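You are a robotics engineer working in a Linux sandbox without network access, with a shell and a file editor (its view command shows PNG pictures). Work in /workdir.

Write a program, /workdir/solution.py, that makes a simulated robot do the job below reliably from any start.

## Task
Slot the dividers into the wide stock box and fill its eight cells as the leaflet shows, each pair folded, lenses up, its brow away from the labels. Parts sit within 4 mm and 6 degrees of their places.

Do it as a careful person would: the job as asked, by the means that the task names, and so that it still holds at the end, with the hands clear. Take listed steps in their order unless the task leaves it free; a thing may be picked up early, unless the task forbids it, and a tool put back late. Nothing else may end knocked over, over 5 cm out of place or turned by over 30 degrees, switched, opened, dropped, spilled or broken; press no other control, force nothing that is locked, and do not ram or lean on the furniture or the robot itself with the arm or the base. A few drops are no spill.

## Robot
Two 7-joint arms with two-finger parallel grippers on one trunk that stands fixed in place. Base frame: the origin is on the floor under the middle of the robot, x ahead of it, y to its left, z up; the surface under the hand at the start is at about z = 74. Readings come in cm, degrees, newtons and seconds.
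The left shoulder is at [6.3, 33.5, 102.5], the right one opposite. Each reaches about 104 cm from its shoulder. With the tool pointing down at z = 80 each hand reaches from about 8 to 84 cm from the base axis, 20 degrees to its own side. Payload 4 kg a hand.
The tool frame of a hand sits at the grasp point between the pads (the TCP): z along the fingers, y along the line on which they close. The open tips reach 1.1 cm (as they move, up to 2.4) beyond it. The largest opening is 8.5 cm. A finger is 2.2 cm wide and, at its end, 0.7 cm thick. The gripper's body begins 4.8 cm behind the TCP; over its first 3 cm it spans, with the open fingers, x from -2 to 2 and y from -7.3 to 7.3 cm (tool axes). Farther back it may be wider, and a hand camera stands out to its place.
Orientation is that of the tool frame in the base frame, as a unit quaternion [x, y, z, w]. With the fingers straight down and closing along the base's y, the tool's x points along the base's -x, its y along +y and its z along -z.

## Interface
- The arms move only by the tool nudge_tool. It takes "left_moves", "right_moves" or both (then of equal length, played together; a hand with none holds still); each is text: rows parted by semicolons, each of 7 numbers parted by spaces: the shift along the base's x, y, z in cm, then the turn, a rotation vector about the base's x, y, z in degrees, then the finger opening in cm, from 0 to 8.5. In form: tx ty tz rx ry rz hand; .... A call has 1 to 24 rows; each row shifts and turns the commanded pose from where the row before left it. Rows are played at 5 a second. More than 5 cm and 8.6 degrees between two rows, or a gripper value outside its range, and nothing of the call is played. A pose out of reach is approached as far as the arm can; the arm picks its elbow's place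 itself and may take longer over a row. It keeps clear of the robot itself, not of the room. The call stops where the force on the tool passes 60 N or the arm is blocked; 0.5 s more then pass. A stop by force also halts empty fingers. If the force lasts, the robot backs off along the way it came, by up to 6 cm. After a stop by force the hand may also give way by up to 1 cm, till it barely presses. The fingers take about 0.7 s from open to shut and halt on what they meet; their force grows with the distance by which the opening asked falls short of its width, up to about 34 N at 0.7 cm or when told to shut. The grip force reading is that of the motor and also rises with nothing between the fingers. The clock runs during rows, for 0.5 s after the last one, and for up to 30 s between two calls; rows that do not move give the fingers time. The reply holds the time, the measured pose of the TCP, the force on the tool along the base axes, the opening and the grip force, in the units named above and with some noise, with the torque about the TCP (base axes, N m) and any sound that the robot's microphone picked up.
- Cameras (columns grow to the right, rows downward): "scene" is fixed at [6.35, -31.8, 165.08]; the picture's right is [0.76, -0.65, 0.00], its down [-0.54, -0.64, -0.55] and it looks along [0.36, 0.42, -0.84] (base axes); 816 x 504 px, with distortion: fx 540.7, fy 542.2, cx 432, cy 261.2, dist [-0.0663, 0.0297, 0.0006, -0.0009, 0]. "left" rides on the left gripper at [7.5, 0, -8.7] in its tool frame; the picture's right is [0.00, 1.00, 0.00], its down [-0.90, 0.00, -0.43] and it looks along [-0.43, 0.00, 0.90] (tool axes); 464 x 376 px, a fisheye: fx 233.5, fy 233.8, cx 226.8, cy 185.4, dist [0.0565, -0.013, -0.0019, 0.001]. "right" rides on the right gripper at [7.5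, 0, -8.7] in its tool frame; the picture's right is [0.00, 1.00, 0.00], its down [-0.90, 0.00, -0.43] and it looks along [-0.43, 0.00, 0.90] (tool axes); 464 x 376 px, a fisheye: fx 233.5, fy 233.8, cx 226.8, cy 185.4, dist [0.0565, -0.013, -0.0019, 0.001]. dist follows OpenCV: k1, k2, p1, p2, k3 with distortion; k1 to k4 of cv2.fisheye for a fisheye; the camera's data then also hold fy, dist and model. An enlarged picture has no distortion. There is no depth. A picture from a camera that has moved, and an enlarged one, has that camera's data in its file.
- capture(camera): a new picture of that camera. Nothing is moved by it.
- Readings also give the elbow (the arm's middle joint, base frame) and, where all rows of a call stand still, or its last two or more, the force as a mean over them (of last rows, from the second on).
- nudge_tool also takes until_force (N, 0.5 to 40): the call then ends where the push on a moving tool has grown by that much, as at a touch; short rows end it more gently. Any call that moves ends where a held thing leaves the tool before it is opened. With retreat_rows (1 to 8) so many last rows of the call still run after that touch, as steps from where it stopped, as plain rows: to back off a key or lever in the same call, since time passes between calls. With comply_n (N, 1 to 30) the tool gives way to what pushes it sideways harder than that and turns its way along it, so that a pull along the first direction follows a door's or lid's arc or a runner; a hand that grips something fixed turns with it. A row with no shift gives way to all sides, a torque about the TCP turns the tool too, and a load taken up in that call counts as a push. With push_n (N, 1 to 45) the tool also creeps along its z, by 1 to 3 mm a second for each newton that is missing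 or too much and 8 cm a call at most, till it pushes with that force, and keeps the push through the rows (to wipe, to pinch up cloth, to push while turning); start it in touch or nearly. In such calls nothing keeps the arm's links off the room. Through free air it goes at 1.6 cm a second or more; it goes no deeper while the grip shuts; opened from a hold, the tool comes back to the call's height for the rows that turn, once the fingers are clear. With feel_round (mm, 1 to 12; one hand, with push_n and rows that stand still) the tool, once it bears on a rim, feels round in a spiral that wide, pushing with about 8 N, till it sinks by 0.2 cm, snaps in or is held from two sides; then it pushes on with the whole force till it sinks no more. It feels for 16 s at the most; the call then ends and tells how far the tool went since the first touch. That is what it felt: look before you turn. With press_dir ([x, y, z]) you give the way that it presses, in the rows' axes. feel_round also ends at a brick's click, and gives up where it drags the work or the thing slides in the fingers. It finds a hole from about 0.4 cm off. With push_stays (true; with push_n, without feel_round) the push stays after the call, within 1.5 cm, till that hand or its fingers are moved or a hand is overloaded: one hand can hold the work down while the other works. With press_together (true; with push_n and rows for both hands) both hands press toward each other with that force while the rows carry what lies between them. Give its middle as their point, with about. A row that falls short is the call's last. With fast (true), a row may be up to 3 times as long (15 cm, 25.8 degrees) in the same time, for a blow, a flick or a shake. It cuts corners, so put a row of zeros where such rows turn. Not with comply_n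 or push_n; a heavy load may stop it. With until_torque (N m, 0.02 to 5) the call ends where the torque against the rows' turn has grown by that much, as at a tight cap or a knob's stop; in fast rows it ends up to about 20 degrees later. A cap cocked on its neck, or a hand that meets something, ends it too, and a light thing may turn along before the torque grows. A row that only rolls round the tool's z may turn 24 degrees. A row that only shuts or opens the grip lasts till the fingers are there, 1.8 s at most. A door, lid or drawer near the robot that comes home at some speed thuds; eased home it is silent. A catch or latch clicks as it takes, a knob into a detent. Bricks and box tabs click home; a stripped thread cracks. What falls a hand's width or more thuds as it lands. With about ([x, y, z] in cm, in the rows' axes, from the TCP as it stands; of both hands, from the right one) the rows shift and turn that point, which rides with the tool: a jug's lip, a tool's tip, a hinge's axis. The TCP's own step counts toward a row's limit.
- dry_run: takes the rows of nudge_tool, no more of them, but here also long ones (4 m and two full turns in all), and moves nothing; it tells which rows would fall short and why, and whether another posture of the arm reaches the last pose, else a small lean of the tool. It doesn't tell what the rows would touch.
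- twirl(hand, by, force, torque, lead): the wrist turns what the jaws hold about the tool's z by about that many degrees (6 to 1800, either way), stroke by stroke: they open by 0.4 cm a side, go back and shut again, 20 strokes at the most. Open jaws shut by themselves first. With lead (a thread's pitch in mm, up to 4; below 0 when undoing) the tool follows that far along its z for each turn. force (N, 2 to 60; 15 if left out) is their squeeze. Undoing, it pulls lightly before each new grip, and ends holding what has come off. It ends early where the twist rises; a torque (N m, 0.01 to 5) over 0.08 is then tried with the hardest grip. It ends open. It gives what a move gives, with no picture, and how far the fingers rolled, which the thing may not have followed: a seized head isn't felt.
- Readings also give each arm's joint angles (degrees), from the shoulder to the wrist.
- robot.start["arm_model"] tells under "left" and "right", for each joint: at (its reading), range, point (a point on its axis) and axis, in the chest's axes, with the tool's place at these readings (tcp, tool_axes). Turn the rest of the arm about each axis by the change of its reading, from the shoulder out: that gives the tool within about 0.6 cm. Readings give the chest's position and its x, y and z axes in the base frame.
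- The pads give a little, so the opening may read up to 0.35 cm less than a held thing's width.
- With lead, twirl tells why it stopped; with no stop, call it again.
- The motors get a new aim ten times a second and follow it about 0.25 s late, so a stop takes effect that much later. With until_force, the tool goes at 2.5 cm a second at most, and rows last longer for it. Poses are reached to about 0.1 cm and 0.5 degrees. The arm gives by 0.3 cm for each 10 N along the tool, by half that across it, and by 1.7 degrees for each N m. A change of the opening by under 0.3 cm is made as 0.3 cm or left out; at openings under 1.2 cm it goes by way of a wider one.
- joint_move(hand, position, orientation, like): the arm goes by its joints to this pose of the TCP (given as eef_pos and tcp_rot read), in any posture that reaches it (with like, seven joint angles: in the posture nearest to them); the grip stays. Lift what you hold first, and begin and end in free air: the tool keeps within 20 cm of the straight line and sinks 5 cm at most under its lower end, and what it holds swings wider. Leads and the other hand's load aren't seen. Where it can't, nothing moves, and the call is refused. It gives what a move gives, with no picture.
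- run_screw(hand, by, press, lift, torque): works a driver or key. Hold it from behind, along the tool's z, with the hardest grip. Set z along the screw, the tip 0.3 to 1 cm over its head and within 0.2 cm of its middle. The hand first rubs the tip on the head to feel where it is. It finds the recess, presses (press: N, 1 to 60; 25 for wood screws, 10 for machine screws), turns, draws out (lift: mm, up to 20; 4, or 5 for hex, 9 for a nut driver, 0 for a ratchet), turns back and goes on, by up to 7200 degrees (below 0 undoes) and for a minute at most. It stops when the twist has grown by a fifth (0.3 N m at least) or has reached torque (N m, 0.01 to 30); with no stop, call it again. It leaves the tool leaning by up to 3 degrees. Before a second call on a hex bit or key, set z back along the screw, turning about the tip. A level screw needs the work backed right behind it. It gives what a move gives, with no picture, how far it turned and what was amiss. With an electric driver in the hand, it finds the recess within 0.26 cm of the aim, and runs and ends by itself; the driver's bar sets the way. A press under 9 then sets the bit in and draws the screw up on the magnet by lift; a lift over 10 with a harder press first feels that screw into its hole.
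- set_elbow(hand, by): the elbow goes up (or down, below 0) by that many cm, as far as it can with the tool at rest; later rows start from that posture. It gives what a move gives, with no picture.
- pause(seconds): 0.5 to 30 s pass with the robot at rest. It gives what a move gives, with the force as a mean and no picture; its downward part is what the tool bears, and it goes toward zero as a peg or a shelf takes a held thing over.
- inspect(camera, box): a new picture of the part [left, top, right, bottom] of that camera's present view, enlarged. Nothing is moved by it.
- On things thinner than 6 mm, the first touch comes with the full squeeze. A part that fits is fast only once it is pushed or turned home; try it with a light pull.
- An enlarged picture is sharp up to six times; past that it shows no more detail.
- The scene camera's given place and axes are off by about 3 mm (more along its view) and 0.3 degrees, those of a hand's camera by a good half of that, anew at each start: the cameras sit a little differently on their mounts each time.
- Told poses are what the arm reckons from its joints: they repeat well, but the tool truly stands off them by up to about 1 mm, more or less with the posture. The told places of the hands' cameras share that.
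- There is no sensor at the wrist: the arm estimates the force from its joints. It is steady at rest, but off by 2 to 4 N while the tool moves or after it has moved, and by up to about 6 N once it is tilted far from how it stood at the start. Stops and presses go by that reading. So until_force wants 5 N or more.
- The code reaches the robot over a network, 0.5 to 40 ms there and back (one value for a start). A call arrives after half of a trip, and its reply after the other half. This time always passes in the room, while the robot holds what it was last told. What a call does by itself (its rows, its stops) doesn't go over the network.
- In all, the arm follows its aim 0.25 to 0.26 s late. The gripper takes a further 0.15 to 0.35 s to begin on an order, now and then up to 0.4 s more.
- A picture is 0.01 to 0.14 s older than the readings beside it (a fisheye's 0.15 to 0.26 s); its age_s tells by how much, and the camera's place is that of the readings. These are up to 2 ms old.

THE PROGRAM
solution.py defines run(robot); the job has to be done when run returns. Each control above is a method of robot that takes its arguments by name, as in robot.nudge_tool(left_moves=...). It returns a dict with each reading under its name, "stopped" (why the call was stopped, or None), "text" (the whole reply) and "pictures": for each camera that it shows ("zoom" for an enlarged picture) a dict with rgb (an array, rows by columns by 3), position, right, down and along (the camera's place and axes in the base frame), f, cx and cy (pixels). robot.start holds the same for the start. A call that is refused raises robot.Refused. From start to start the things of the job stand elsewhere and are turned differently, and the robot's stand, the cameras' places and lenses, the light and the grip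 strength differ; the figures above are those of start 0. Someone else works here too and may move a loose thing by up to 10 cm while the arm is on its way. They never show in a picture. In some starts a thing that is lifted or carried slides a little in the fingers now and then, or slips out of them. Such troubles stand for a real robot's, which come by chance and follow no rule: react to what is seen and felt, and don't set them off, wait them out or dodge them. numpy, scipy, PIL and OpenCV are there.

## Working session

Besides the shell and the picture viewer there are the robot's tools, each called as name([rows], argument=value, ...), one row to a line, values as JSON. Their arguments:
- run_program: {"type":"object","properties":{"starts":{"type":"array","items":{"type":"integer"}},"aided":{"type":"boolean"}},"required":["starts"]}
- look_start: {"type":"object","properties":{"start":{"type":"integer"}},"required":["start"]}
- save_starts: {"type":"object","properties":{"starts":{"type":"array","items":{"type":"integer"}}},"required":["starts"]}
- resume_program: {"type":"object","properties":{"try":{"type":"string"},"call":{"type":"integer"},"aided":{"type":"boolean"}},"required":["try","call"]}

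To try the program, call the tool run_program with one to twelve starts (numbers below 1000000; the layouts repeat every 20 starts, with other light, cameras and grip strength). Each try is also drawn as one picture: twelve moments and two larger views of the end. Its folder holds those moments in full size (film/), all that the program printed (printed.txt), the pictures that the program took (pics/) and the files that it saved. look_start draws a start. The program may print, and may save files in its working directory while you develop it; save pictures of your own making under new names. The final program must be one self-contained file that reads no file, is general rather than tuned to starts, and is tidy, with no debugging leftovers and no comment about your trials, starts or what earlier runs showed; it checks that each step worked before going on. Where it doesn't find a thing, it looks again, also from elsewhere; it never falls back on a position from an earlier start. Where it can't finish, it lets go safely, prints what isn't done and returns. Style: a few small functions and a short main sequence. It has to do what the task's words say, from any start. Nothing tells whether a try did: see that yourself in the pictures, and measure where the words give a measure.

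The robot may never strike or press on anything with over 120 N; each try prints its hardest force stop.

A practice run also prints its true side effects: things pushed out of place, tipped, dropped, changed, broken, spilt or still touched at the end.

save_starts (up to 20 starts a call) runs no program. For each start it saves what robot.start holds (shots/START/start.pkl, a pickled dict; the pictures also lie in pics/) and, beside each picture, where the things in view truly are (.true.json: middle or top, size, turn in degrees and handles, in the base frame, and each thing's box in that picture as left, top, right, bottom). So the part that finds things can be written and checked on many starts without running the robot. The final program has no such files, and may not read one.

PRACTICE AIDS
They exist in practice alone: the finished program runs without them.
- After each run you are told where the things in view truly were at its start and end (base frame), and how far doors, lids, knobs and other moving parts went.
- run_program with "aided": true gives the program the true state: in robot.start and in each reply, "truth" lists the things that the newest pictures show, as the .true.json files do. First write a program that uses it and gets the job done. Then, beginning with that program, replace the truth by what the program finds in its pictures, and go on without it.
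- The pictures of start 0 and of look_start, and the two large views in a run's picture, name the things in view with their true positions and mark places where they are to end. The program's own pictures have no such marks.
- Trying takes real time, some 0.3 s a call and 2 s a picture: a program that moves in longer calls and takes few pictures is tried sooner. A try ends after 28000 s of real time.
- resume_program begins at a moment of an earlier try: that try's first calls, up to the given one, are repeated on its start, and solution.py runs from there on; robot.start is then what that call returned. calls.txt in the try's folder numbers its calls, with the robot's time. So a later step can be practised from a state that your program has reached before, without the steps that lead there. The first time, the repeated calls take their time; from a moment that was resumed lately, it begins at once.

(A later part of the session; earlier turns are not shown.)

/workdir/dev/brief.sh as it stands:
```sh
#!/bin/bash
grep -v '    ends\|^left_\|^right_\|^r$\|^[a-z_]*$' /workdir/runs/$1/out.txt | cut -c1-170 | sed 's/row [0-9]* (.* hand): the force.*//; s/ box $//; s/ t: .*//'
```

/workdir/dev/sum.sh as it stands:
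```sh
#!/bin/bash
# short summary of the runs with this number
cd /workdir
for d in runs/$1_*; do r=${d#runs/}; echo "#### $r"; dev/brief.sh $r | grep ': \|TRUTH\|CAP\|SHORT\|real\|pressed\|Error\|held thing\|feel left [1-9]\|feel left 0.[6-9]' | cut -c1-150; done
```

run_program(starts=[121,130,124,135,131,136,123,125,137,138], aided=true)

```text
start 121: the program ran to its end; ended at 523 s after 413 calls; force stops 0; side effects: none; picture: runs/029_start121/film.png
truly, at the start (base frame, cm): brown divider middle [53.0, -39.7, 77.0], turned 0.0 degrees; white divider middle [65.1, -1.3, 77.0], turned -90.0 degrees; brown divider middle [53.0, -43.2, 77.0], turned 0.0 degrees; white divider middle [68.2, -1.3, 77.0], turned -90.0 degrees; brown divider middle [53.0, -46.7, 77.0], turned 0.0 degrees; white divider middle [71.3, -1.3, 77.0], turned -90.0 degrees; red sunglasses middle [67.3, -28.1, 76.2], turned -94.0 degrees; yellow sunglasses middle [42.4, 25.5, 76.2], turned -94.0 degrees; green sunglasses middle [50.7, -28.1, 76.2], turned -96.0 degrees; blue sunglasses middle [59.0, 25.5, 76.2], turned -96.0 degrees; red reading glasses middle [73.7, 29.6, 75.4], turned 81.0 degrees; yellow reading glasses middle [59.1, -28.1, 76.2], turned -88.0 degrees; green reading glasses middle [50.8, 25.5, 76.2], turned -88.0 degrees; blue reading glasses middle [42.5, -28.1, 76.2], turned -85.0 degrees; right temple arm middle [51.3, 26.1, 75.7], turned to 87.6 degrees (shut 88.0, open 0.0); left temple arm middle [51.3, 25.1, 75.1], turned to 85.0 degrees (shut 85.0, open 0.0)
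truly, at the end (base frame, cm): brown divider middle [49.9, 14.0, 77.4], turned -1.0 degrees; white divider middle [43.9, -0.8, 77.4], turned -91.0 degrees; brown divider middle [49.7, -0.9, 77.4], turned -1.0 degrees; white divider middle [49.8, -0.9, 77.4], turned -91.0 degrees; brown divider middle [49.5, -15.8, 77.4], turned -1.0 degrees; white divider middle [55.6, -1.0, 77.4], turned -91.0 degrees; red sunglasses middle [40.8, 6.6, 76.6], turned -90.0 degrees; yellow sunglasses middle [46.9, 6.4, 76.6], turned -91.0 degrees; green sunglasses middle [52.8, 6.5, 76.6], turned -91.0 degrees; blue sunglasses middle [58.7, 6.3, 76.6], turned -91.0 degrees; red reading glasses middle [41.0, -8.3, 76.6], turned -91.0 degrees; yellow reading glasses middle [46.7, -8.4, 76.6], turned -91.0 degrees; green reading glasses middle [52.9, -8.5, 76.6], turned -88.0 degrees; blue reading glasses middle [58.3, -8.5, 76.6], turned -89.0 degrees; right temple arm middle [41.6, 7.2, 76.1], turned to 87.6 degrees (shut 88.0, open 0.0); left temple arm middle [41.5, -8.8, 75.5], turned to 85.0 degrees (shut 85.0, open 0.0)
truly, parts that move: right temple arm turns from 88 (shut) to 0 (open) degrees: 87.6 at the start, 87.5 to 87.7 on the way, 87.6 at the end; left temple arm turns from 85 (shut) to 0 (open) degrees: 85 at the start, 84.9 to 85 on the way, 85 at the end; right temple arm turns from 88 (shut) to 0 (open) degrees: 87.6 at the start, 87.6 to 87.6 on the way, 87.6 at the end; right temple arm turns from 88 (shut) to 0 (open) degrees: 87.6 at the start, 87.6 to 87.6 on the way, 87.6 at the end; right temple arm turns from 88 (shut) to 0 (open) degrees: 87.6 at the start, 87.6 to 87.6 on the way, 87.6 at the end; right temple arm turns from 88 (shut) to 0 (open) degrees: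 87.6 at the start, 87.6 to 87.6 on the way, 87.6 at the end; right temple arm turns from 88 (shut) to 0 (open) degrees: 87.7 at the start, 87.7 to 87.7 on the way, 87.7 at the end; left temple arm turns from 85 (shut) to 0 (open) degrees: 85 at the start, 85 to 85 on the way, 85 at the end

start 130: the program ran to its end; ended at 519 s after 395 calls; force stops 0; side effects: none; picture: runs/029_start130/film.png
truly, at the start (base frame, cm): brown divider middle [48.0, -39.7, 77.0], turned 0.0 degrees; white divider middle [60.1, -1.3, 77.0], turned -90.0 degrees; brown divider middle [48.0, -43.2, 77.0], turned 0.0 degrees; white divider middle [63.2, -1.3, 77.0], turned -90.0 degrees; brown divider middle [48.0, -46.7, 77.0], turned 0.0 degrees; white divider middle [66.3, -1.3, 77.0], turned -90.0 degrees; red sunglasses middle [62.3, -28.1, 76.2], turned -94.0 degrees; yellow sunglasses middle [37.4, 25.5, 76.2], turned -94.0 degrees; green sunglasses middle [45.7, -28.1, 76.2], turned -96.0 degrees; blue sunglasses middle [54.0, 25.5, 76.2], turned -96.0 degrees; red reading glasses middle [71.9, 25.0, 75.3], turned 37.0 degrees; yellow reading glasses middle [54.1, -28.1, 76.2], turned -88.0 degrees; green reading glasses middle [45.8, 25.5, 76.2], turned -88.0 degrees; blue reading glasses middle [37.5, -28.1, 76.2], turned -85.0 degrees; right temple arm middle [46.3, 26.1, 75.7], turned to 87.6 degrees (shut 88.0, open 0.0); left temple arm middle [46.3, 25.1, 75.1], turned to 85.0 degrees (shut 85.0, open 0.0)
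truly, at the end (base frame, cm): brown divider middle [44.6, 15.1, 77.4], turned -1.0 degrees; white divider middle [38.6, 0.2, 77.4], turned -90.0 degrees; brown divider middle [44.5, 0.2, 77.4], turned -1.0 degrees; white divider middle [44.5, 0.2, 77.4], turned -90.0 degrees; brown divider middle [44.3, -14.7, 77.4], turned -1.0 degrees; white divider middle [50.3, 0.1, 77.4], turned -90.0 degrees; red sunglasses middle [35.6, 7.8, 76.6], turned -90.0 degrees; yellow sunglasses middle [41.6, 7.6, 76.6], turned -90.0 degrees; green sunglasses middle [47.2, 7.5, 76.6], turned -89.0 degrees; blue sunglasses middle [53.4, 7.4, 76.6], turned -90.0 degrees; red reading glasses middle [35.4, -7.4, 76.6], turned -90.0 degrees; yellow reading glasses middle [41.4, -7.2, 76.6], turned -90.0 degrees; green reading glasses middle [47.3, -7.4, 76.6], turned -90.0 degrees; blue reading glasses middle [53.3, -7.4, 76.6], turned -91.0 degrees; right temple arm middle [36.4, 8.3, 76.1], turned to 87.6 degrees (shut 88.0, open 0.0); right temple arm middle [42.4, 8.2, 76.1], turned to 87.6 degrees (shut 88.0, open 0.0)
truly, parts that move: right temple arm turns from 88 (shut) to 0 (open) degrees: 87.6 at the start, 87.5 to 87.7 on the way, 87.6 at the end; left temple arm turns from 85 (shut) to 0 (open) degrees: 85 at the start, 84.9 to 85 on the way, 85 at the end; right temple arm turns from 88 (shut) to 0 (open) degrees: 87.6 at the start, 87.6 to 87.6 on the way, 87.6 at the end; right temple arm turns from 88 (shut) to 0 (open) degrees: 87.6 at the start, 87.6 to 87.6 on the way, 87.6 at the end; right temple arm turns from 88 (shut) to 0 (open) degrees: 87.6 at the start, 87.6 to 87.6 on the way, 87.6 at the end; left temple arm turns from 85 (shut) to 0 (open) degrees: 85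 at the start, 85 to 85 on the way, 85 at the end; left temple arm turns from 85 (shut) to 0 (open) degrees: 85 at the start, 85 to 85 on the way, 85 at the end; right temple arm turns from 88 (shut) to 0 (open) degrees: 87.6 at the start, 87.6 to 87.6 on the way, 87.6 at the end

start 124: the program ran to its end; ended at 530 s after 411 calls; force stops 0; side effects: none; picture: runs/029_start124/film.png
truly, at the start (base frame, cm): brown divider middle [54.9, -39.4, 77.0], turned 12.0 degrees; white divider middle [58.8, 0.7, 77.0], turned -78.0 degrees; brown divider middle [55.6, -42.8, 77.0], turned 12.0 degrees; white divider middle [61.8, 1.3, 77.0], turned -78.0 degrees; brown divider middle [56.4, -46.3, 77.0], turned 12.0 degrees; white divider middle [64.8, 2.0, 77.0], turned -78.0 degrees; red sunglasses middle [66.5, -25.1, 76.2], turned -82.0 degrees; yellow sunglasses middle [31.0, 22.2, 76.2], turned -82.0 degrees; green sunglasses middle [50.3, -28.5, 76.2], turned -84.0 degrees; blue sunglasses middle [47.2, 25.6, 76.2], turned -84.0 degrees; red reading glasses middle [69.5, 32.3, 75.3], turned -138.0 degrees; yellow reading glasses middle [58.4, -26.8, 76.2], turned -76.0 degrees; green reading glasses middle [39.2, 23.9, 76.2], turned -76.0 degrees; blue reading glasses middle [42.2, -30.2, 76.2], turned -73.0 degrees; left temple arm middle [51.1, -28.9, 75.1], turned to 85.0 degrees (shut 85.0, open 0.0); right temple arm middle [42.5, -29.6, 75.7], turned to 87.6 degrees (shut 88.0, open 0.0)
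truly, at the end (base frame, cm): brown divider middle [40.6, 13.0, 77.4], turned 12.0 degrees; white divider middle [37.9, -2.8, 77.4], turned -78.0 degrees; brown divider middle [43.8, -1.6, 77.4], turned 12.0 degrees; white divider middle [43.7, -1.6, 77.4], turned -78.0 degrees; brown divider middle [46.9, -16.2, 77.4], turned 12.0 degrees; white divider middle [49.5, -0.3, 77.4], turned -78.0 degrees; red sunglasses middle [33.5, 3.8, 76.6], turned -77.0 degrees; yellow sunglasses middle [39.3, 4.9, 76.6], turned -78.0 degrees; green sunglasses middle [45.0, 6.2, 76.6], turned -78.0 degrees; blue sunglasses middle [50.8, 7.5, 76.6], turned -78.0 degrees; red reading glasses middle [36.9, -10.7, 76.6], turned -78.0 degrees; yellow reading glasses middle [42.5, -9.4, 76.6], turned -77.0 degrees; green reading glasses middle [48.3, -8.3, 76.6], turned -77.0 degrees; blue reading glasses middle [53.8, -6.9, 76.6], turned -77.0 degrees; right temple arm middle [45.7, 6.9, 76.1], turned to 87.6 degrees (shut 88.0, open 0.0); right temple arm middle [51.4, 8.1, 76.1], turned to 87.6 degrees (shut 88.0, open 0.0)
truly, parts that move: left temple arm turns from 85 (shut) to 0 (open) degrees: 85 at the start, 84.8 to 85 on the way, 85 at the end; right temple arm turns from 88 (shut) to 0 (open) degrees: 87.6 at the start, 87.5 to 87.7 on the way, 87.7 at the end; right temple arm turns from 88 (shut) to 0 (open) degrees: 87.6 at the start, 87.6 to 87.6 on the way, 87.6 at the end; right temple arm turns from 88 (shut) to 0 (open) degrees: 87.6 at the start, 87.6 to 87.6 on the way, 87.6 at the end; right temple arm turns from 88 (shut) to 0 (open) degrees: 87.6 at the start, 87.6 to 87.6 on the way, 87.6 at the end; right temple arm turns from 88 (shut) to 0 (open) degrees: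 87.6 at the start, 87.6 to 87.6 on the way, 87.6 at the end; right temple arm turns from 88 (shut) to 0 (open) degrees: 87.6 at the start, 87.6 to 87.6 on the way, 87.6 at the end; right temple arm turns from 88 (shut) to 0 (open) degrees: 87.6 at the start, 87.6 to 87.6 on the way, 87.6 at the end

start 135: the program ran to its end; ended at 505 s after 396 calls; force stops 0; side effects: none; picture: runs/029_start135/film.png
truly, at the start (base frame, cm): brown divider middle [59.9, -44.4, 77.0], turned 12.0 degrees; white divider middle [63.8, -4.3, 77.0], turned -78.0 degrees; brown divider middle [60.7, -47.8, 77.0], turned 12.0 degrees; white divider middle [66.8, -3.7, 77.0], turned -78.0 degrees; brown divider middle [61.4, -51.2, 77.0], turned 12.0 degrees; white divider middle [69.8, -3.0, 77.0], turned -78.0 degrees; red sunglasses middle [71.5, -30.1, 76.2], turned -82.0 degrees; yellow sunglasses middle [36.0, 17.2, 76.2], turned -82.0 degrees; green sunglasses middle [55.3, -33.5, 76.2], turned -84.0 degrees; blue sunglasses middle [52.2, 20.6, 76.2], turned -84.0 degrees; red reading glasses middle [72.7, 21.4, 75.3], turned -109.0 degrees; yellow reading glasses middle [63.4, -31.8, 76.2], turned -76.0 degrees; green reading glasses middle [44.2, 18.9, 76.2], turned -76.0 degrees; blue reading glasses middle [47.2, -35.2, 76.2], turned -73.0 degrees; right temple arm middle [44.5, 19.6, 75.7], turned to 87.6 degrees (shut 88.0, open 0.0); left temple arm middle [44.8, 18.6, 75.1], turned to 85.0 degrees (shut 85.0, open 0.0)
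truly, at the end (base frame, cm): brown divider middle [45.5, 8.3, 77.4], turned 11.0 degrees; white divider middle [42.4, -7.4, 77.4], turned -79.0 degrees; brown divider middle [48.2, -6.4, 77.4], turned 11.0 degrees; white divider middle [48.2, -6.4, 77.4], turned -79.0 degrees; brown divider middle [51.0, -21.0, 77.4], turned 11.0 degrees; white divider middle [54.1, -5.2, 77.4], turned -79.0 degrees; red sunglasses middle [38.0, -0.7, 76.6], turned -79.0 degrees; yellow sunglasses middle [43.8, 0.3, 76.6], turned -79.0 degrees; green sunglasses middle [49.8, 1.5, 76.6], turned -79.0 degrees; blue sunglasses middle [55.5, 2.4, 76.6], turned -80.0 degrees; red reading glasses middle [40.8, -15.4, 76.6], turned -79.0 degrees; yellow reading glasses middle [46.7, -14.0, 76.6], turned -78.0 degrees; green reading glasses middle [52.5, -13.2, 76.6], turned -79.0 degrees; blue reading glasses middle [58.3, -12.1, 76.6], turned -80.0 degrees; right temple arm middle [50.5, 2.2, 76.1], turned to 87.6 degrees (shut 88.0, open 0.0); right temple arm middle [38.7, 0.0, 76.1], turned to 87.6 degrees (shut 88.0, open 0.0)
truly, parts that move: right temple arm turns from 88 (shut) to 0 (open) degrees: 87.6 at the start, 87.5 to 87.7 on the way, 87.7 at the end; left temple arm turns from 85 (shut) to 0 (open) degrees: 85 at the start, 84.9 to 85 on the way, 85 at the end; right temple arm turns from 88 (shut) to 0 (open) degrees: 87.6 at the start, 87.6 to 87.6 on the way, 87.6 at the end; right temple arm turns from 88 (shut) to 0 (open) degrees: 87.6 at the start, 87.6 to 87.6 on the way, 87.6 at the end; right temple arm turns from 88 (shut) to 0 (open) degrees: 87.6 at the start, 87.6 to 87.6 on the way, 87.6 at the end; left temple arm turns from 85 (shut) to 0 (open) degrees: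 85 at the start, 85 to 85 on the way, 85 at the end; left temple arm turns from 85 (shut) to 0 (open) degrees: 85 at the start, 85 to 85 on the way, 85 at the end; right temple arm turns from 88 (shut) to 0 (open) degrees: 87.6 at the start, 87.6 to 87.6 on the way, 87.6 at the end

start 131: the program ran to its end; ended at 638 s after 478 calls; force stops 0; side effects: none; picture: runs/029_start131/film.png
truly, at the start (base frame, cm): brown divider middle [58.0, -24.7, 77.0], turned 0.0 degrees; white divider middle [70.1, 13.7, 77.0], turned -90.0 degrees; brown divider middle [58.0, -28.2, 77.0], turned 0.0 degrees; white divider middle [73.2, 13.7, 77.0], turned -90.0 degrees; brown divider middle [58.0, -31.7, 77.0], turned 0.0 degrees; white divider middle [76.3, 13.7, 77.0], turned -90.0 degrees; red sunglasses middle [72.3, -13.1, 76.2], turned -94.0 degrees; yellow sunglasses middle [47.4, 40.5, 76.2], turned -94.0 degrees; green sunglasses middle [55.7, -13.1, 76.2], turned -96.0 degrees; blue sunglasses middle [64.0, 40.5, 76.2], turned -96.0 degrees; red reading glasses middle [82.7, 38.0, 75.3], turned 11.0 degrees; yellow reading glasses middle [64.1, -13.1, 76.2], turned -88.0 degrees; green reading glasses middle [55.8, 40.5, 76.2], turned -88.0 degrees; blue reading glasses middle [47.5, -13.1, 76.2], turned -85.0 degrees; right temple arm middle [47.9, -12.5, 75.7], turned to 87.6 degrees (shut 88.0, open 0.0); left temple arm middle [48.0, -13.5, 75.1], turned to 85.0 degrees (shut 85.0, open 0.0)
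truly, at the end (base frame, cm): brown divider middle [54.9, 28.4, 77.4], turned 0.0 degrees; white divider middle [49.0, 13.6, 77.4], turned -90.0 degrees; brown divider middle [54.8, 13.5, 77.4], turned 0.0 degrees; white divider middle [54.9, 13.5, 77.4], turned -90.0 degrees; brown divider middle [54.8, -1.4, 77.4], turned 0.0 degrees; white divider middle [60.8, 13.5, 77.4], turned -90.0 degrees; red sunglasses middle [46.0, 20.9, 76.6], turned -90.0 degrees; yellow sunglasses middle [52.0, 20.9, 76.6], turned -90.0 degrees; green sunglasses middle [57.9, 20.9, 76.6], turned -90.0 degrees; blue sunglasses middle [63.8, 20.8, 76.6], turned -90.0 degrees; red reading glasses middle [45.8, 5.9, 76.6], turned -90.0 degrees; yellow reading glasses middle [52.0, 6.1, 76.6], turned -90.0 degrees; green reading glasses middle [57.9, 6.0, 76.6], turned -90.0 degrees; blue reading glasses middle [63.8, 6.1, 76.6], turned -90.0 degrees; left temple arm middle [46.3, 5.5, 75.5], turned to 85.0 degrees (shut 85.0, open 0.0); right temple arm middle [46.3, 6.5, 76.1], turned to 87.6 degrees (shut 88.0, open 0.0)
truly, parts that move: right temple arm turns from 88 (shut) to 0 (open) degrees: 87.6 at the start, 87.5 to 87.7 on the way, 87.6 at the end; left temple arm turns from 85 (shut) to 0 (open) degrees: 85 at the start, 79.4 to 85 on the way, 85 at the end; right temple arm turns from 88 (shut) to 0 (open) degrees: 87.6 at the start, 87.6 to 87.6 on the way, 87.6 at the end; right temple arm turns from 88 (shut) to 0 (open) degrees: 87.6 at the start, 87.6 to 87.6 on the way, 87.6 at the end; right temple arm turns from 88 (shut) to 0 (open) degrees: 87.6 at the start, 87.6 to 87.6 on the way, 87.6 at the end; right temple arm turns from 88 (shut) to 0 (open) degrees: 87.6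 at the start, 87.6 to 87.6 on the way, 87.6 at the end; left temple arm turns from 85 (shut) to 0 (open) degrees: 85 at the start, 85 to 85 on the way, 85 at the end; left temple arm turns from 85 (shut) to 0 (open) degrees: 85 at the start, 85 to 85 on the way, 85 at the end

start 136: the program ran to its end; ended at 502 s after 389 calls; force stops 0; side effects: none; picture: runs/029_start136/film.png
truly, at the start (base frame, cm): brown divider middle [58.0, -34.7, 77.0], turned 0.0 degrees; white divider middle [70.1, 3.7, 77.0], turned -90.0 degrees; brown divider middle [58.0, -38.2, 77.0], turned 0.0 degrees; white divider middle [73.2, 3.7, 77.0], turned -90.0 degrees; brown divider middle [58.0, -41.7, 77.0], turned 0.0 degrees; white divider middle [76.3, 3.7, 77.0], turned -90.0 degrees; red sunglasses middle [72.3, -23.1, 76.2], turned -94.0 degrees; yellow sunglasses middle [47.4, 30.5, 76.2], turned -94.0 degrees; green sunglasses middle [55.7, -23.1, 76.2], turned -96.0 degrees; blue sunglasses middle [64.0, 30.5, 76.2], turned -96.0 degrees; red reading glasses middle [72.4, 30.5, 76.2], turned -85.0 degrees; yellow reading glasses middle [64.1, -23.1, 76.2], turned -88.0 degrees; green reading glasses middle [55.8, 30.5, 76.2], turned -88.0 degrees; blue reading glasses middle [47.5, -23.1, 76.2], turned -85.0 degrees; right temple arm middle [47.9, -22.5, 75.7], turned to 87.6 degrees (shut 88.0, open 0.0); left temple arm middle [48.0, -23.5, 75.1], turned to 85.0 degrees (shut 85.0, open 0.0)
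truly, at the end (base frame, cm): brown divider middle [55.0, 18.7, 77.4], turned 0.0 degrees; white divider middle [49.1, 3.9, 77.4], turned -90.0 degrees; brown divider middle [55.0, 3.8, 77.4], turned 0.0 degrees; white divider middle [55.0, 3.8, 77.4], turned -90.0 degrees; brown divider middle [54.9, -11.0, 77.4], turned 0.0 degrees; white divider middle [60.9, 3.8, 77.4], turned -90.0 degrees; red sunglasses middle [46.1, 11.2, 76.6], turned -90.0 degrees; yellow sunglasses middle [52.2, 11.3, 76.6], turned -91.0 degrees; green sunglasses middle [58.0, 11.1, 76.6], turned -89.0 degrees; blue sunglasses middle [63.9, 11.1, 76.6], turned -91.0 degrees; red reading glasses middle [45.9, -3.7, 76.6], turned -91.0 degrees; yellow reading glasses middle [51.9, -3.6, 76.6], turned -90.0 degrees; green reading glasses middle [57.8, -3.7, 76.6], turned -90.0 degrees; blue reading glasses middle [63.8, -3.6, 76.6], turned -90.0 degrees; left temple arm middle [46.4, -4.1, 75.5], turned to 85.0 degrees (shut 85.0, open 0.0); right temple arm middle [46.4, -3.1, 76.1], turned to 87.6 degrees (shut 88.0, open 0.0)
truly, parts that move: right temple arm turns from 88 (shut) to 0 (open) degrees: 87.6 at the start, 87.5 to 87.7 on the way, 87.6 at the end; left temple arm turns from 85 (shut) to 0 (open) degrees: 85 at the start, 84.9 to 85 on the way, 85 at the end; right temple arm turns from 88 (shut) to 0 (open) degrees: 87.6 at the start, 87.6 to 87.6 on the way, 87.6 at the end; right temple arm turns from 88 (shut) to 0 (open) degrees: 87.6 at the start, 87.6 to 87.6 on the way, 87.6 at the end; right temple arm turns from 88 (shut) to 0 (open) degrees: 87.6 at the start, 87.6 to 87.6 on the way, 87.6 at the end; right temple arm turns from 88 (shut) to 0 (open) degrees: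 87.6 at the start, 87.6 to 87.6 on the way, 87.6 at the end; right temple arm turns from 88 (shut) to 0 (open) degrees: 87.6 at the start, 87.6 to 87.6 on the way, 87.6 at the end; left temple arm turns from 85 (shut) to 0 (open) degrees: 85 at the start, 85 to 85 on the way, 85 at the end

start 123: the program ran to its end; ended at 518 s after 393 calls; force stops 0; side effects: none; picture: runs/029_start123/film.png
truly, at the start (base frame, cm): brown divider middle [38.0, -39.7, 77.0], turned 0.0 degrees; white divider middle [50.1, -1.3, 77.0], turned -90.0 degrees; brown divider middle [38.0, -43.2, 77.0], turned 0.0 degrees; white divider middle [53.2, -1.3, 77.0], turned -90.0 degrees; brown divider middle [38.0, -46.7, 77.0], turned 0.0 degrees; white divider middle [56.3, -1.3, 77.0], turned -90.0 degrees; red sunglasses middle [52.3, -28.1, 76.2], turned -94.0 degrees; yellow sunglasses middle [27.4, 25.5, 76.2], turned -94.0 degrees; green sunglasses middle [35.7, -28.1, 76.2], turned -96.0 degrees; blue sunglasses middle [44.0, 25.5, 76.2], turned -96.0 degrees; red reading glasses middle [52.4, 25.5, 76.2], turned -85.0 degrees; yellow reading glasses middle [44.1, -28.1, 76.2], turned -88.0 degrees; green reading glasses middle [35.8, 25.5, 76.2], turned -88.0 degrees; blue reading glasses middle [27.5, -28.1, 76.2], turned -85.0 degrees; right temple arm middle [52.8, 26.1, 75.7], turned to 87.6 degrees (shut 88.0, open 0.0); right temple arm middle [44.6, -27.5, 75.7], turned to 87.6 degrees (shut 88.0, open 0.0)
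truly, at the end (base frame, cm): brown divider middle [35.1, 13.2, 77.4], turned 0.0 degrees; white divider middle [29.1, -1.6, 77.4], turned -90.0 degrees; brown divider middle [35.0, -1.7, 77.4], turned 0.0 degrees; white divider middle [35.0, -1.7, 77.4], turned -90.0 degrees; brown divider middle [34.9, -16.6, 77.4], turned 0.0 degrees; white divider middle [40.9, -1.7, 77.4], turned -90.0 degrees; red sunglasses middle [26.1, 5.7, 76.6], turned -90.0 degrees; yellow sunglasses middle [32.0, 5.5, 76.6], turned -90.0 degrees; green sunglasses middle [37.8, 5.7, 76.6], turned -91.0 degrees; blue sunglasses middle [43.9, 5.6, 76.6], turned -91.0 degrees; red reading glasses middle [26.0, -9.0, 76.6], turned -90.0 degrees; yellow reading glasses middle [32.1, -9.2, 76.6], turned -90.0 degrees; green reading glasses middle [37.9, -9.1, 76.6], turned -90.0 degrees; blue reading glasses middle [43.7, -9.2, 76.6], turned -91.0 degrees; right temple arm middle [38.6, 6.2, 76.1], turned to 87.6 degrees (shut 88.0, open 0.0); left temple arm middle [38.4, -9.6, 75.5], turned to 85.0 degrees (shut 85.0, open 0.0)
truly, parts that move: right temple arm turns from 88 (shut) to 0 (open) degrees: 87.6 at the start, 87.6 to 87.6 on the way, 87.6 at the end; right temple arm turns from 88 (shut) to 0 (open) degrees: 87.6 at the start, 87.6 to 87.6 on the way, 87.6 at the end; right temple arm turns from 88 (shut) to 0 (open) degrees: 87.6 at the start, 87.5 to 87.7 on the way, 87.6 at the end; left temple arm turns from 85 (shut) to 0 (open) degrees: 85 at the start, 84.9 to 85 on the way, 85 at the end; right temple arm turns from 88 (shut) to 0 (open) degrees: 87.6 at the start, 87.6 to 87.6 on the way, 87.6 at the end; right temple arm turns from 88 (shut) to 0 (open) degrees: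 87.6 at the start, 87.6 to 87.6 on the way, 87.6 at the end; right temple arm turns from 88 (shut) to 0 (open) degrees: 87.6 at the start, 87.6 to 87.6 on the way, 87.6 at the end; left temple arm turns from 85 (shut) to 0 (open) degrees: 85 at the start, 85 to 85 on the way, 85 at the end

start 125: the program ran to its end; ended at 534 s after 423 calls; force stops 0; side effects: none; picture: runs/029_start125/film.png
truly, at the start (base frame, cm): brown divider middle [53.0, -44.7, 77.0], turned 0.0 degrees; white divider middle [65.1, -6.3, 77.0], turned -90.0 degrees; brown divider middle [53.0, -48.2, 77.0], turned 0.0 degrees; white divider middle [68.2, -6.3, 77.0], turned -90.0 degrees; brown divider middle [53.0, -51.7, 77.0], turned 0.0 degrees; white divider middle [71.3, -6.3, 77.0], turned -90.0 degrees; red sunglasses middle [67.3, -33.1, 76.2], turned -94.0 degrees; yellow sunglasses middle [42.4, 20.5, 76.2], turned -94.0 degrees; green sunglasses middle [50.7, -33.1, 76.2], turned -96.0 degrees; blue sunglasses middle [59.0, 20.5, 76.2], turned -96.0 degrees; red reading glasses middle [67.4, 20.5, 76.2], turned -85.0 degrees; yellow reading glasses middle [59.1, -33.1, 76.2], turned -88.0 degrees; green reading glasses middle [50.8, 20.5, 76.2], turned -88.0 degrees; blue reading glasses middle [42.5, -33.1, 76.2], turned -85.0 degrees; right temple arm middle [51.3, 21.1, 75.7], turned to 87.6 degrees (shut 88.0, open 0.0); left temple arm middle [51.3, 20.1, 75.1], turned to 85.0 degrees (shut 85.0, open 0.0)
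truly, at the end (base frame, cm): brown divider middle [50.5, 9.3, 77.4], turned 0.0 degrees; white divider middle [44.7, -5.6, 77.4], turned -90.0 degrees; brown divider middle [50.6, -5.6, 77.4], turned 0.0 degrees; white divider middle [50.6, -5.6, 77.4], turned -90.0 degrees; brown divider middle [50.7, -20.5, 77.4], turned 0.0 degrees; white divider middle [56.5, -5.6, 77.4], turned -90.0 degrees; red sunglasses middle [41.7, 1.6, 76.6], turned -90.0 degrees; yellow sunglasses middle [47.5, 1.9, 76.6], turned -90.0 degrees; green sunglasses middle [53.5, 1.8, 76.6], turned -91.0 degrees; blue sunglasses middle [59.4, 1.7, 76.6], turned -90.0 degrees; red reading glasses middle [41.7, -13.1, 76.6], turned -90.0 degrees; yellow reading glasses middle [47.7, -13.1, 76.6], turned -90.0 degrees; green reading glasses middle [53.6, -13.1, 76.6], turned -90.0 degrees; blue reading glasses middle [59.5, -13.2, 76.6], turned -91.0 degrees; left temple arm middle [42.3, -13.6, 75.5], turned to 85.0 degrees (shut 85.0, open 0.0); right temple arm middle [42.2, -12.6, 76.1], turned to 87.6 degrees (shut 88.0, open 0.0)
truly, parts that move: right temple arm turns from 88 (shut) to 0 (open) degrees: 87.6 at the start, 87.5 to 87.7 on the way, 87.6 at the end; left temple arm turns from 85 (shut) to 0 (open) degrees: 85 at the start, 84.9 to 85 on the way, 85 at the end; right temple arm turns from 88 (shut) to 0 (open) degrees: 87.6 at the start, 87.6 to 87.6 on the way, 87.6 at the end; right temple arm turns from 88 (shut) to 0 (open) degrees: 87.6 at the start, 87.6 to 87.6 on the way, 87.6 at the end; right temple arm turns from 88 (shut) to 0 (open) degrees: 87.6 at the start, 87.6 to 87.6 on the way, 87.6 at the end; right temple arm turns from 88 (shut) to 0 (open) degrees: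 87.6 at the start, 87.6 to 87.6 on the way, 87.6 at the end; right temple arm turns from 88 (shut) to 0 (open) degrees: 87.6 at the start, 87.6 to 87.6 on the way, 87.6 at the end; right temple arm turns from 88 (shut) to 0 (open) degrees: 87.6 at the start, 87.6 to 87.6 on the way, 87.6 at the end

start 137: the program ran to its end; ended at 531 s after 415 calls; force stops 0; side effects: none; picture: runs/029_start137/film.png
truly, at the start (base frame, cm): brown divider middle [48.0, -39.7, 77.0], turned 0.0 degrees; white divider middle [60.1, -1.3, 77.0], turned -90.0 degrees; brown divider middle [48.0, -43.2, 77.0], turned 0.0 degrees; white divider middle [63.2, -1.3, 77.0], turned -90.0 degrees; brown divider middle [48.0, -46.7, 77.0], turned 0.0 degrees; white divider middle [66.3, -1.3, 77.0], turned -90.0 degrees; red sunglasses middle [62.3, -28.1, 76.2], turned -94.0 degrees; yellow sunglasses middle [37.4, 25.5, 76.2], turned -94.0 degrees; green sunglasses middle [45.7, -28.1, 76.2], turned -96.0 degrees; blue sunglasses middle [54.0, 25.5, 76.2], turned -96.0 degrees; red reading glasses middle [71.0, 31.4, 75.5], turned -104.0 degrees; yellow reading glasses middle [54.1, -28.1, 76.2], turned -88.0 degrees; green reading glasses middle [45.8, 25.5, 76.2], turned -88.0 degrees; blue reading glasses middle [37.5, -28.1, 76.2], turned -85.0 degrees; right temple arm middle [46.3, 26.1, 75.7], turned to 87.6 degrees (shut 88.0, open 0.0); left temple arm middle [46.3, 25.1, 75.1], turned to 85.0 degrees (shut 85.0, open 0.0)
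truly, at the end (base frame, cm): brown divider middle [45.1, 14.3, 77.4], turned 0.0 degrees; white divider middle [39.2, -0.5, 77.4], turned -90.0 degrees; brown divider middle [45.1, -0.6, 77.4], turned 0.0 degrees; white divider middle [45.1, -0.5, 77.4], turned -90.0 degrees; brown divider middle [45.0, -15.5, 77.4], turned 0.0 degrees; white divider middle [50.9, -0.6, 77.4], turned -90.0 degrees; red sunglasses middle [36.2, 6.8, 76.6], turned -91.0 degrees; yellow sunglasses middle [42.2, 6.8, 76.6], turned -90.0 degrees; green sunglasses middle [48.0, 6.8, 76.6], turned -90.0 degrees; blue sunglasses middle [54.1, 6.8, 76.6], turned -90.0 degrees; red reading glasses middle [36.2, -8.0, 76.6], turned -90.0 degrees; yellow reading glasses middle [42.2, -8.0, 76.6], turned -90.0 degrees; green reading glasses middle [48.0, -8.1, 76.6], turned -90.0 degrees; blue reading glasses middle [53.9, -7.9, 76.6], turned -90.0 degrees; right temple arm middle [37.0, 7.4, 76.1], turned to 87.6 degrees (shut 88.0, open 0.0); left temple arm middle [42.7, -8.4, 75.5], turned to 85.0 degrees (shut 85.0, open 0.0)
truly, parts that move: right temple arm turns from 88 (shut) to 0 (open) degrees: 87.6 at the start, 87.5 to 87.7 on the way, 87.6 at the end; left temple arm turns from 85 (shut) to 0 (open) degrees: 85 at the start, 84.9 to 85 on the way, 85 at the end; right temple arm turns from 88 (shut) to 0 (open) degrees: 87.6 at the start, 87.6 to 87.6 on the way, 87.6 at the end; right temple arm turns from 88 (shut) to 0 (open) degrees: 87.6 at the start, 87.6 to 87.6 on the way, 87.6 at the end; right temple arm turns from 88 (shut) to 0 (open) degrees: 87.6 at the start, 87.6 to 87.6 on the way, 87.6 at the end; left temple arm turns from 85 (shut) to 0 (open) degrees: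 85 at the start, 85 to 85 on the way, 85 at the end; left temple arm turns from 85 (shut) to 0 (open) degrees: 85 at the start, 85 to 85 on the way, 85 at the end; right temple arm turns from 88 (shut) to 0 (open) degrees: 87.6 at the start, 87.6 to 87.6 on the way, 87.6 at the end

start 138: the program ran to its end; ended at 580 s after 440 calls; force stops 0; side effects: none; picture: runs/029_start138/film.png
truly, at the start (base frame, cm): brown divider middle [43.0, -29.7, 77.0], turned 0.0 degrees; white divider middle [55.1, 8.7, 77.0], turned -90.0 degrees; brown divider middle [43.0, -33.2, 77.0], turned 0.0 degrees; white divider middle [58.2, 8.7, 77.0], turned -90.0 degrees; brown divider middle [43.0, -36.7, 77.0], turned 0.0 degrees; white divider middle [61.3, 8.7, 77.0], turned -90.0 degrees; red sunglasses middle [57.3, -18.1, 76.2], turned -94.0 degrees; yellow sunglasses middle [32.4, 35.5, 76.2], turned -94.0 degrees; green sunglasses middle [40.7, -18.1, 76.2], turned -96.0 degrees; blue sunglasses middle [49.0, 35.5, 76.2], turned -96.0 degrees; red reading glasses middle [65.9, 36.5, 75.6], turned -130.0 degrees; yellow reading glasses middle [49.1, -18.1, 76.2], turned -88.0 degrees; green reading glasses middle [40.8, 35.5, 76.2], turned -88.0 degrees; blue reading glasses middle [32.5, -18.1, 76.2], turned -85.0 degrees; right temple arm middle [49.6, -17.5, 75.7], turned to 87.6 degrees (shut 88.0, open 0.0); left temple arm middle [49.6, -18.5, 75.1], turned to 85.0 degrees (shut 85.0, open 0.0)
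truly, at the end (base frame, cm): brown divider middle [39.7, 23.1, 77.4], turned 0.0 degrees; white divider middle [33.9, 8.2, 77.4], turned -90.0 degrees; brown divider middle [39.8, 8.2, 77.4], turned 0.0 degrees; white divider middle [39.8, 8.2, 77.4], turned -90.0 degrees; brown divider middle [40.0, -6.7, 77.4], turned 0.0 degrees; white divider middle [45.7, 8.3, 77.4], turned -90.0 degrees; red sunglasses middle [30.8, 15.5, 76.6], turned -89.0 degrees; yellow sunglasses middle [36.8, 15.5, 76.6], turned -89.0 degrees; green sunglasses middle [42.7, 15.5, 76.6], turned -90.0 degrees; blue sunglasses middle [48.7, 15.5, 76.6], turned -90.0 degrees; red reading glasses middle [31.4, 0.7, 76.6], turned -89.0 degrees; yellow reading glasses middle [36.9, 0.9, 76.6], turned -90.0 degrees; green reading glasses middle [42.9, 0.7, 76.6], turned -90.0 degrees; blue reading glasses middle [48.8, 0.9, 76.6], turned -90.0 degrees; right temple arm middle [37.6, 16.1, 76.1], turned to 87.6 degrees (shut 88.0, open 0.0); right temple arm middle [43.5, 16.1, 76.1], turned to 87.6 degrees (shut 88.0, open 0.0)
truly, parts that move: right temple arm turns from 88 (shut) to 0 (open) degrees: 87.6 at the start, 87.5 to 87.7 on the way, 87.6 at the end; left temple arm turns from 85 (shut) to 0 (open) degrees: 85 at the start, 84.8 to 85 on the way, 85 at the end; right temple arm turns from 88 (shut) to 0 (open) degrees: 87.6 at the start, 87.6 to 87.6 on the way, 87.6 at the end; right temple arm turns from 88 (shut) to 0 (open) degrees: 87.6 at the start, 87.6 to 87.6 on the way, 87.6 at the end; right temple arm turns from 88 (shut) to 0 (open) degrees: 87.6 at the start, 87.6 to 87.6 on the way, 87.6 at the end; right temple arm turns from 88 (shut) to 0 (open) degrees: 87.6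 at the start, 87.6 to 87.6 on the way, 87.6 at the end; left temple arm turns from 85 (shut) to 0 (open) degrees: 85 at the start, 85 to 85 on the way, 85 at the end; left temple arm turns from 85 (shut) to 0 (open) degrees: 85 at the start, 85 to 85 on the way, 85 at the end
```

```bash
cd /workdir; ls; ls dev runs | head -150; dev/sum.sh 029; python dev/t47.py 029
```

```text
dev
pics
runs
shots
solution.py
src
start0
dev:
aided.py
brief.sh
build.sh
cal.pkl
cdata.pkl
cdata.py
com.py
core.py
debug.py
dv.py
e1.py
fault_aim.py
fault_stop.py
gdata.pkl
gdata.py
geo.py
gl.py
gmodel.pkl
gmodel2.pkl
lib0.py
logs.py
mont.py
pdata.pkl
pdata.py
plan.py
rack.pkl
rackp.pkl
s1.py
s2.py
show.py
src_019
src_022
src_026
src_029
sum.sh
surveys.pkl
t1.py
t10.py
t11.py
t12.py
t13.py
t14.py
t15.py
t16.py
t17.py
t18.py
t19.py
t2.py
t20.py
t21.py
t22.py
t23.py
t24.py
t25.py
t26.py
t27.py
t28.py
t29.py
t3.py
t30.py
t31.py
t32.py
t33.py
t34.py
t35.py
t36.py
t37.py
t38.py
t4.py
t40.py
t41.py
t42.py
t43.py
t44.py
t45.py
t46.py
t47.py
t48.py
t5.py
t6.py
t7.py
t8.py
t9.py
vis.py

runs:
002_start1
003_start3
004_start3
005_start3
006_start3
007_start3
008_start3
009_start3
010_start0
010_start1
010_start4
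011_start0
012_start0
012_start1
013_start10
013_start11
013_start15
013_start16
013_start17
013_start18
013_start19
013_start2
013_start4
013_start5
013_start6
013_start7
014_start0
014_start11
014_start17
014_start2
015_start20
015_start22
015_start31
015_start37
016_start20
016_start21
016_start22
016_start24
016_start31
016_start37
017_start22
017_start23
017_start24
017_start31
017_start37
017_start38
018_start40
018_start42
018_start44
018_start51
018_start57
018_start58
019_start60
019_start63
019_start68
019_start69
019_start71
019_start77
020_start62
020_start65
020_start71
020_start74
021_start62
#### 029_start121
  76.5     stop call 47 right [52.55, -39.74, 86.66] F [1.4, -1.4, 1.7] w 0.0 row 4 (right hand): the held thing left the tool; the commanded pose is 
  76.5 left brown divider: the right hand was stopped on its way
 518.4 Done: all dividers and all pairs are in their places.
 522.8 real 1287 cpu 39 calls 413 pics 105 elbow 38
#### 029_start123
 513.4 Done: all dividers and all pairs are in their places.
 518.1 real 1248 cpu 41 calls 393 pics 102 elbow 37
#### 029_start124
 324.7 yellow sunglasses: it has moved
 525.2 Done: all dividers and all pairs are in their places.
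 529.6 real 1275 cpu 40 calls 411 pics 108 elbow 42
#### 029_start125
 124.5     feel left 1.78 w 0.28
 124.5 middle brown divider: it did not go down
 133.5     feel left 0.69 w 0.28
 530.1 Done: all dividers and all pairs are in their places.
 534.4 real 1317 cpu 41 calls 423 pics 106 elbow 41
#### 029_start130
 515.0 Done: all dividers and all pairs are in their places.
 519.4 real 1278 cpu 41 calls 395 pics 102 elbow 37
#### 029_start131
 159.4     stop call 111 right [57.49, -31.69, 87.15] F [-0.6, -2.3, -0.8] w 0.0 row 5 (right hand): the held thing left the tool; the commanded pose 
 159.4 right brown divider: the right hand was stopped on its way
 258.7     feel left 2.30 w 0.27
 258.7 middle white divider: it did not go down
 267.7     feel left 0.61 w 0.27
 375.3 green sunglasses: it has moved
 634.0 Done: all dividers and all pairs are in their places.
 638.4 real 1421 cpu 47 calls 478 pics 124 elbow 32
#### 029_start135
 500.7 Done: all dividers and all pairs are in their places.
 504.7 real 1222 cpu 39 calls 396 pics 103 elbow 47
#### 029_start136
 497.7 Done: all dividers and all pairs are in their places.
 501.9 real 1275 cpu 39 calls 389 pics 102 elbow 36
#### 029_start137
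 526.8 Done: all dividers and all pairs are in their places.
 531.3 real 1276 cpu 44 calls 415 pics 108 elbow 38
#### 029_start138
 310.2 green sunglasses: it has moved
 557.3     feel left 2.68 w 5.71
 557.3 red reading glasses: the fingers did not come down beside its lens
 575.8 Done: all dividers and all pairs are in their places.
 579.5 real 1384 cpu 41 calls 440 pics 117 elbow 32
121 6 max r 0.34 yaw 2.8 tilt 5 mean [ 0.03 -0.09] box est [ 0.02 -0.06 -0.07 -0.06]
123 6 max r 0.30 yaw 0.6 tilt 5 mean [-0.06 -0.07] box est [-0.1  -0.02 -0.08 -0.02]
124 6 max r 0.25 yaw 0.8 tilt 5 mean [ 0.02 -0.03] box est [-0.02 -0.01 -0.11  0.05]
125 6 max r 0.20 yaw 1.3 tilt 5 mean [-0.03 -0.09] box est [ 0.04 -0.09 -0.01 -0.03]
130 6 max r 0.31 yaw 1.6 tilt 5 mean [-0.07 -0.07] box est [ 0.06 -0.03 -0.11  0.17]
131 6 max r 0.28 yaw 0.2 tilt 5 mean [ 0.03 -0.07] box est [ 0.05  0.01 -0.14  0.05]
135 6 max r 0.22 yaw 1.4 tilt 5 mean [-0.07 -0.04] box est [ 0.05 -0.07 -0.01  0.02]
136 6 max r 0.24 yaw 1.2 tilt 5 mean [-0.03 -0.07] box est [-0.06  0.   -0.14 -0.23]
137 6 max r 0.16 yaw 0.8 tilt 5 mean [ 0.03 -0.03] box est [-0.04  0.05 -0.06  0.02]
138 6 max r 0.36 yaw 0.6 tilt 5 mean [ 0.06 -0.07] box est [ 0.1   0.04 -0.06 -0.29]
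[[ 0.02 -0.14  0.07  0.06]
 [-0.05 -0.09  0.11  0.06]
 [-0.01 -0.11  0.09  0.1 ]
 [-0.08 -0.08  0.06  0.07]
 [-0.02  0.01  0.09  0.1 ]
 [ 0.04 -0.07  0.11  0.04]
 [ 0.03  0.03  0.07  0.09]
 [-0.   -0.06  0.19  0.09]]
[0.23 0.24 0.25 0.26 0.28 0.28 0.3  0.31 0.34 0.36] 0.14243820258086187
```

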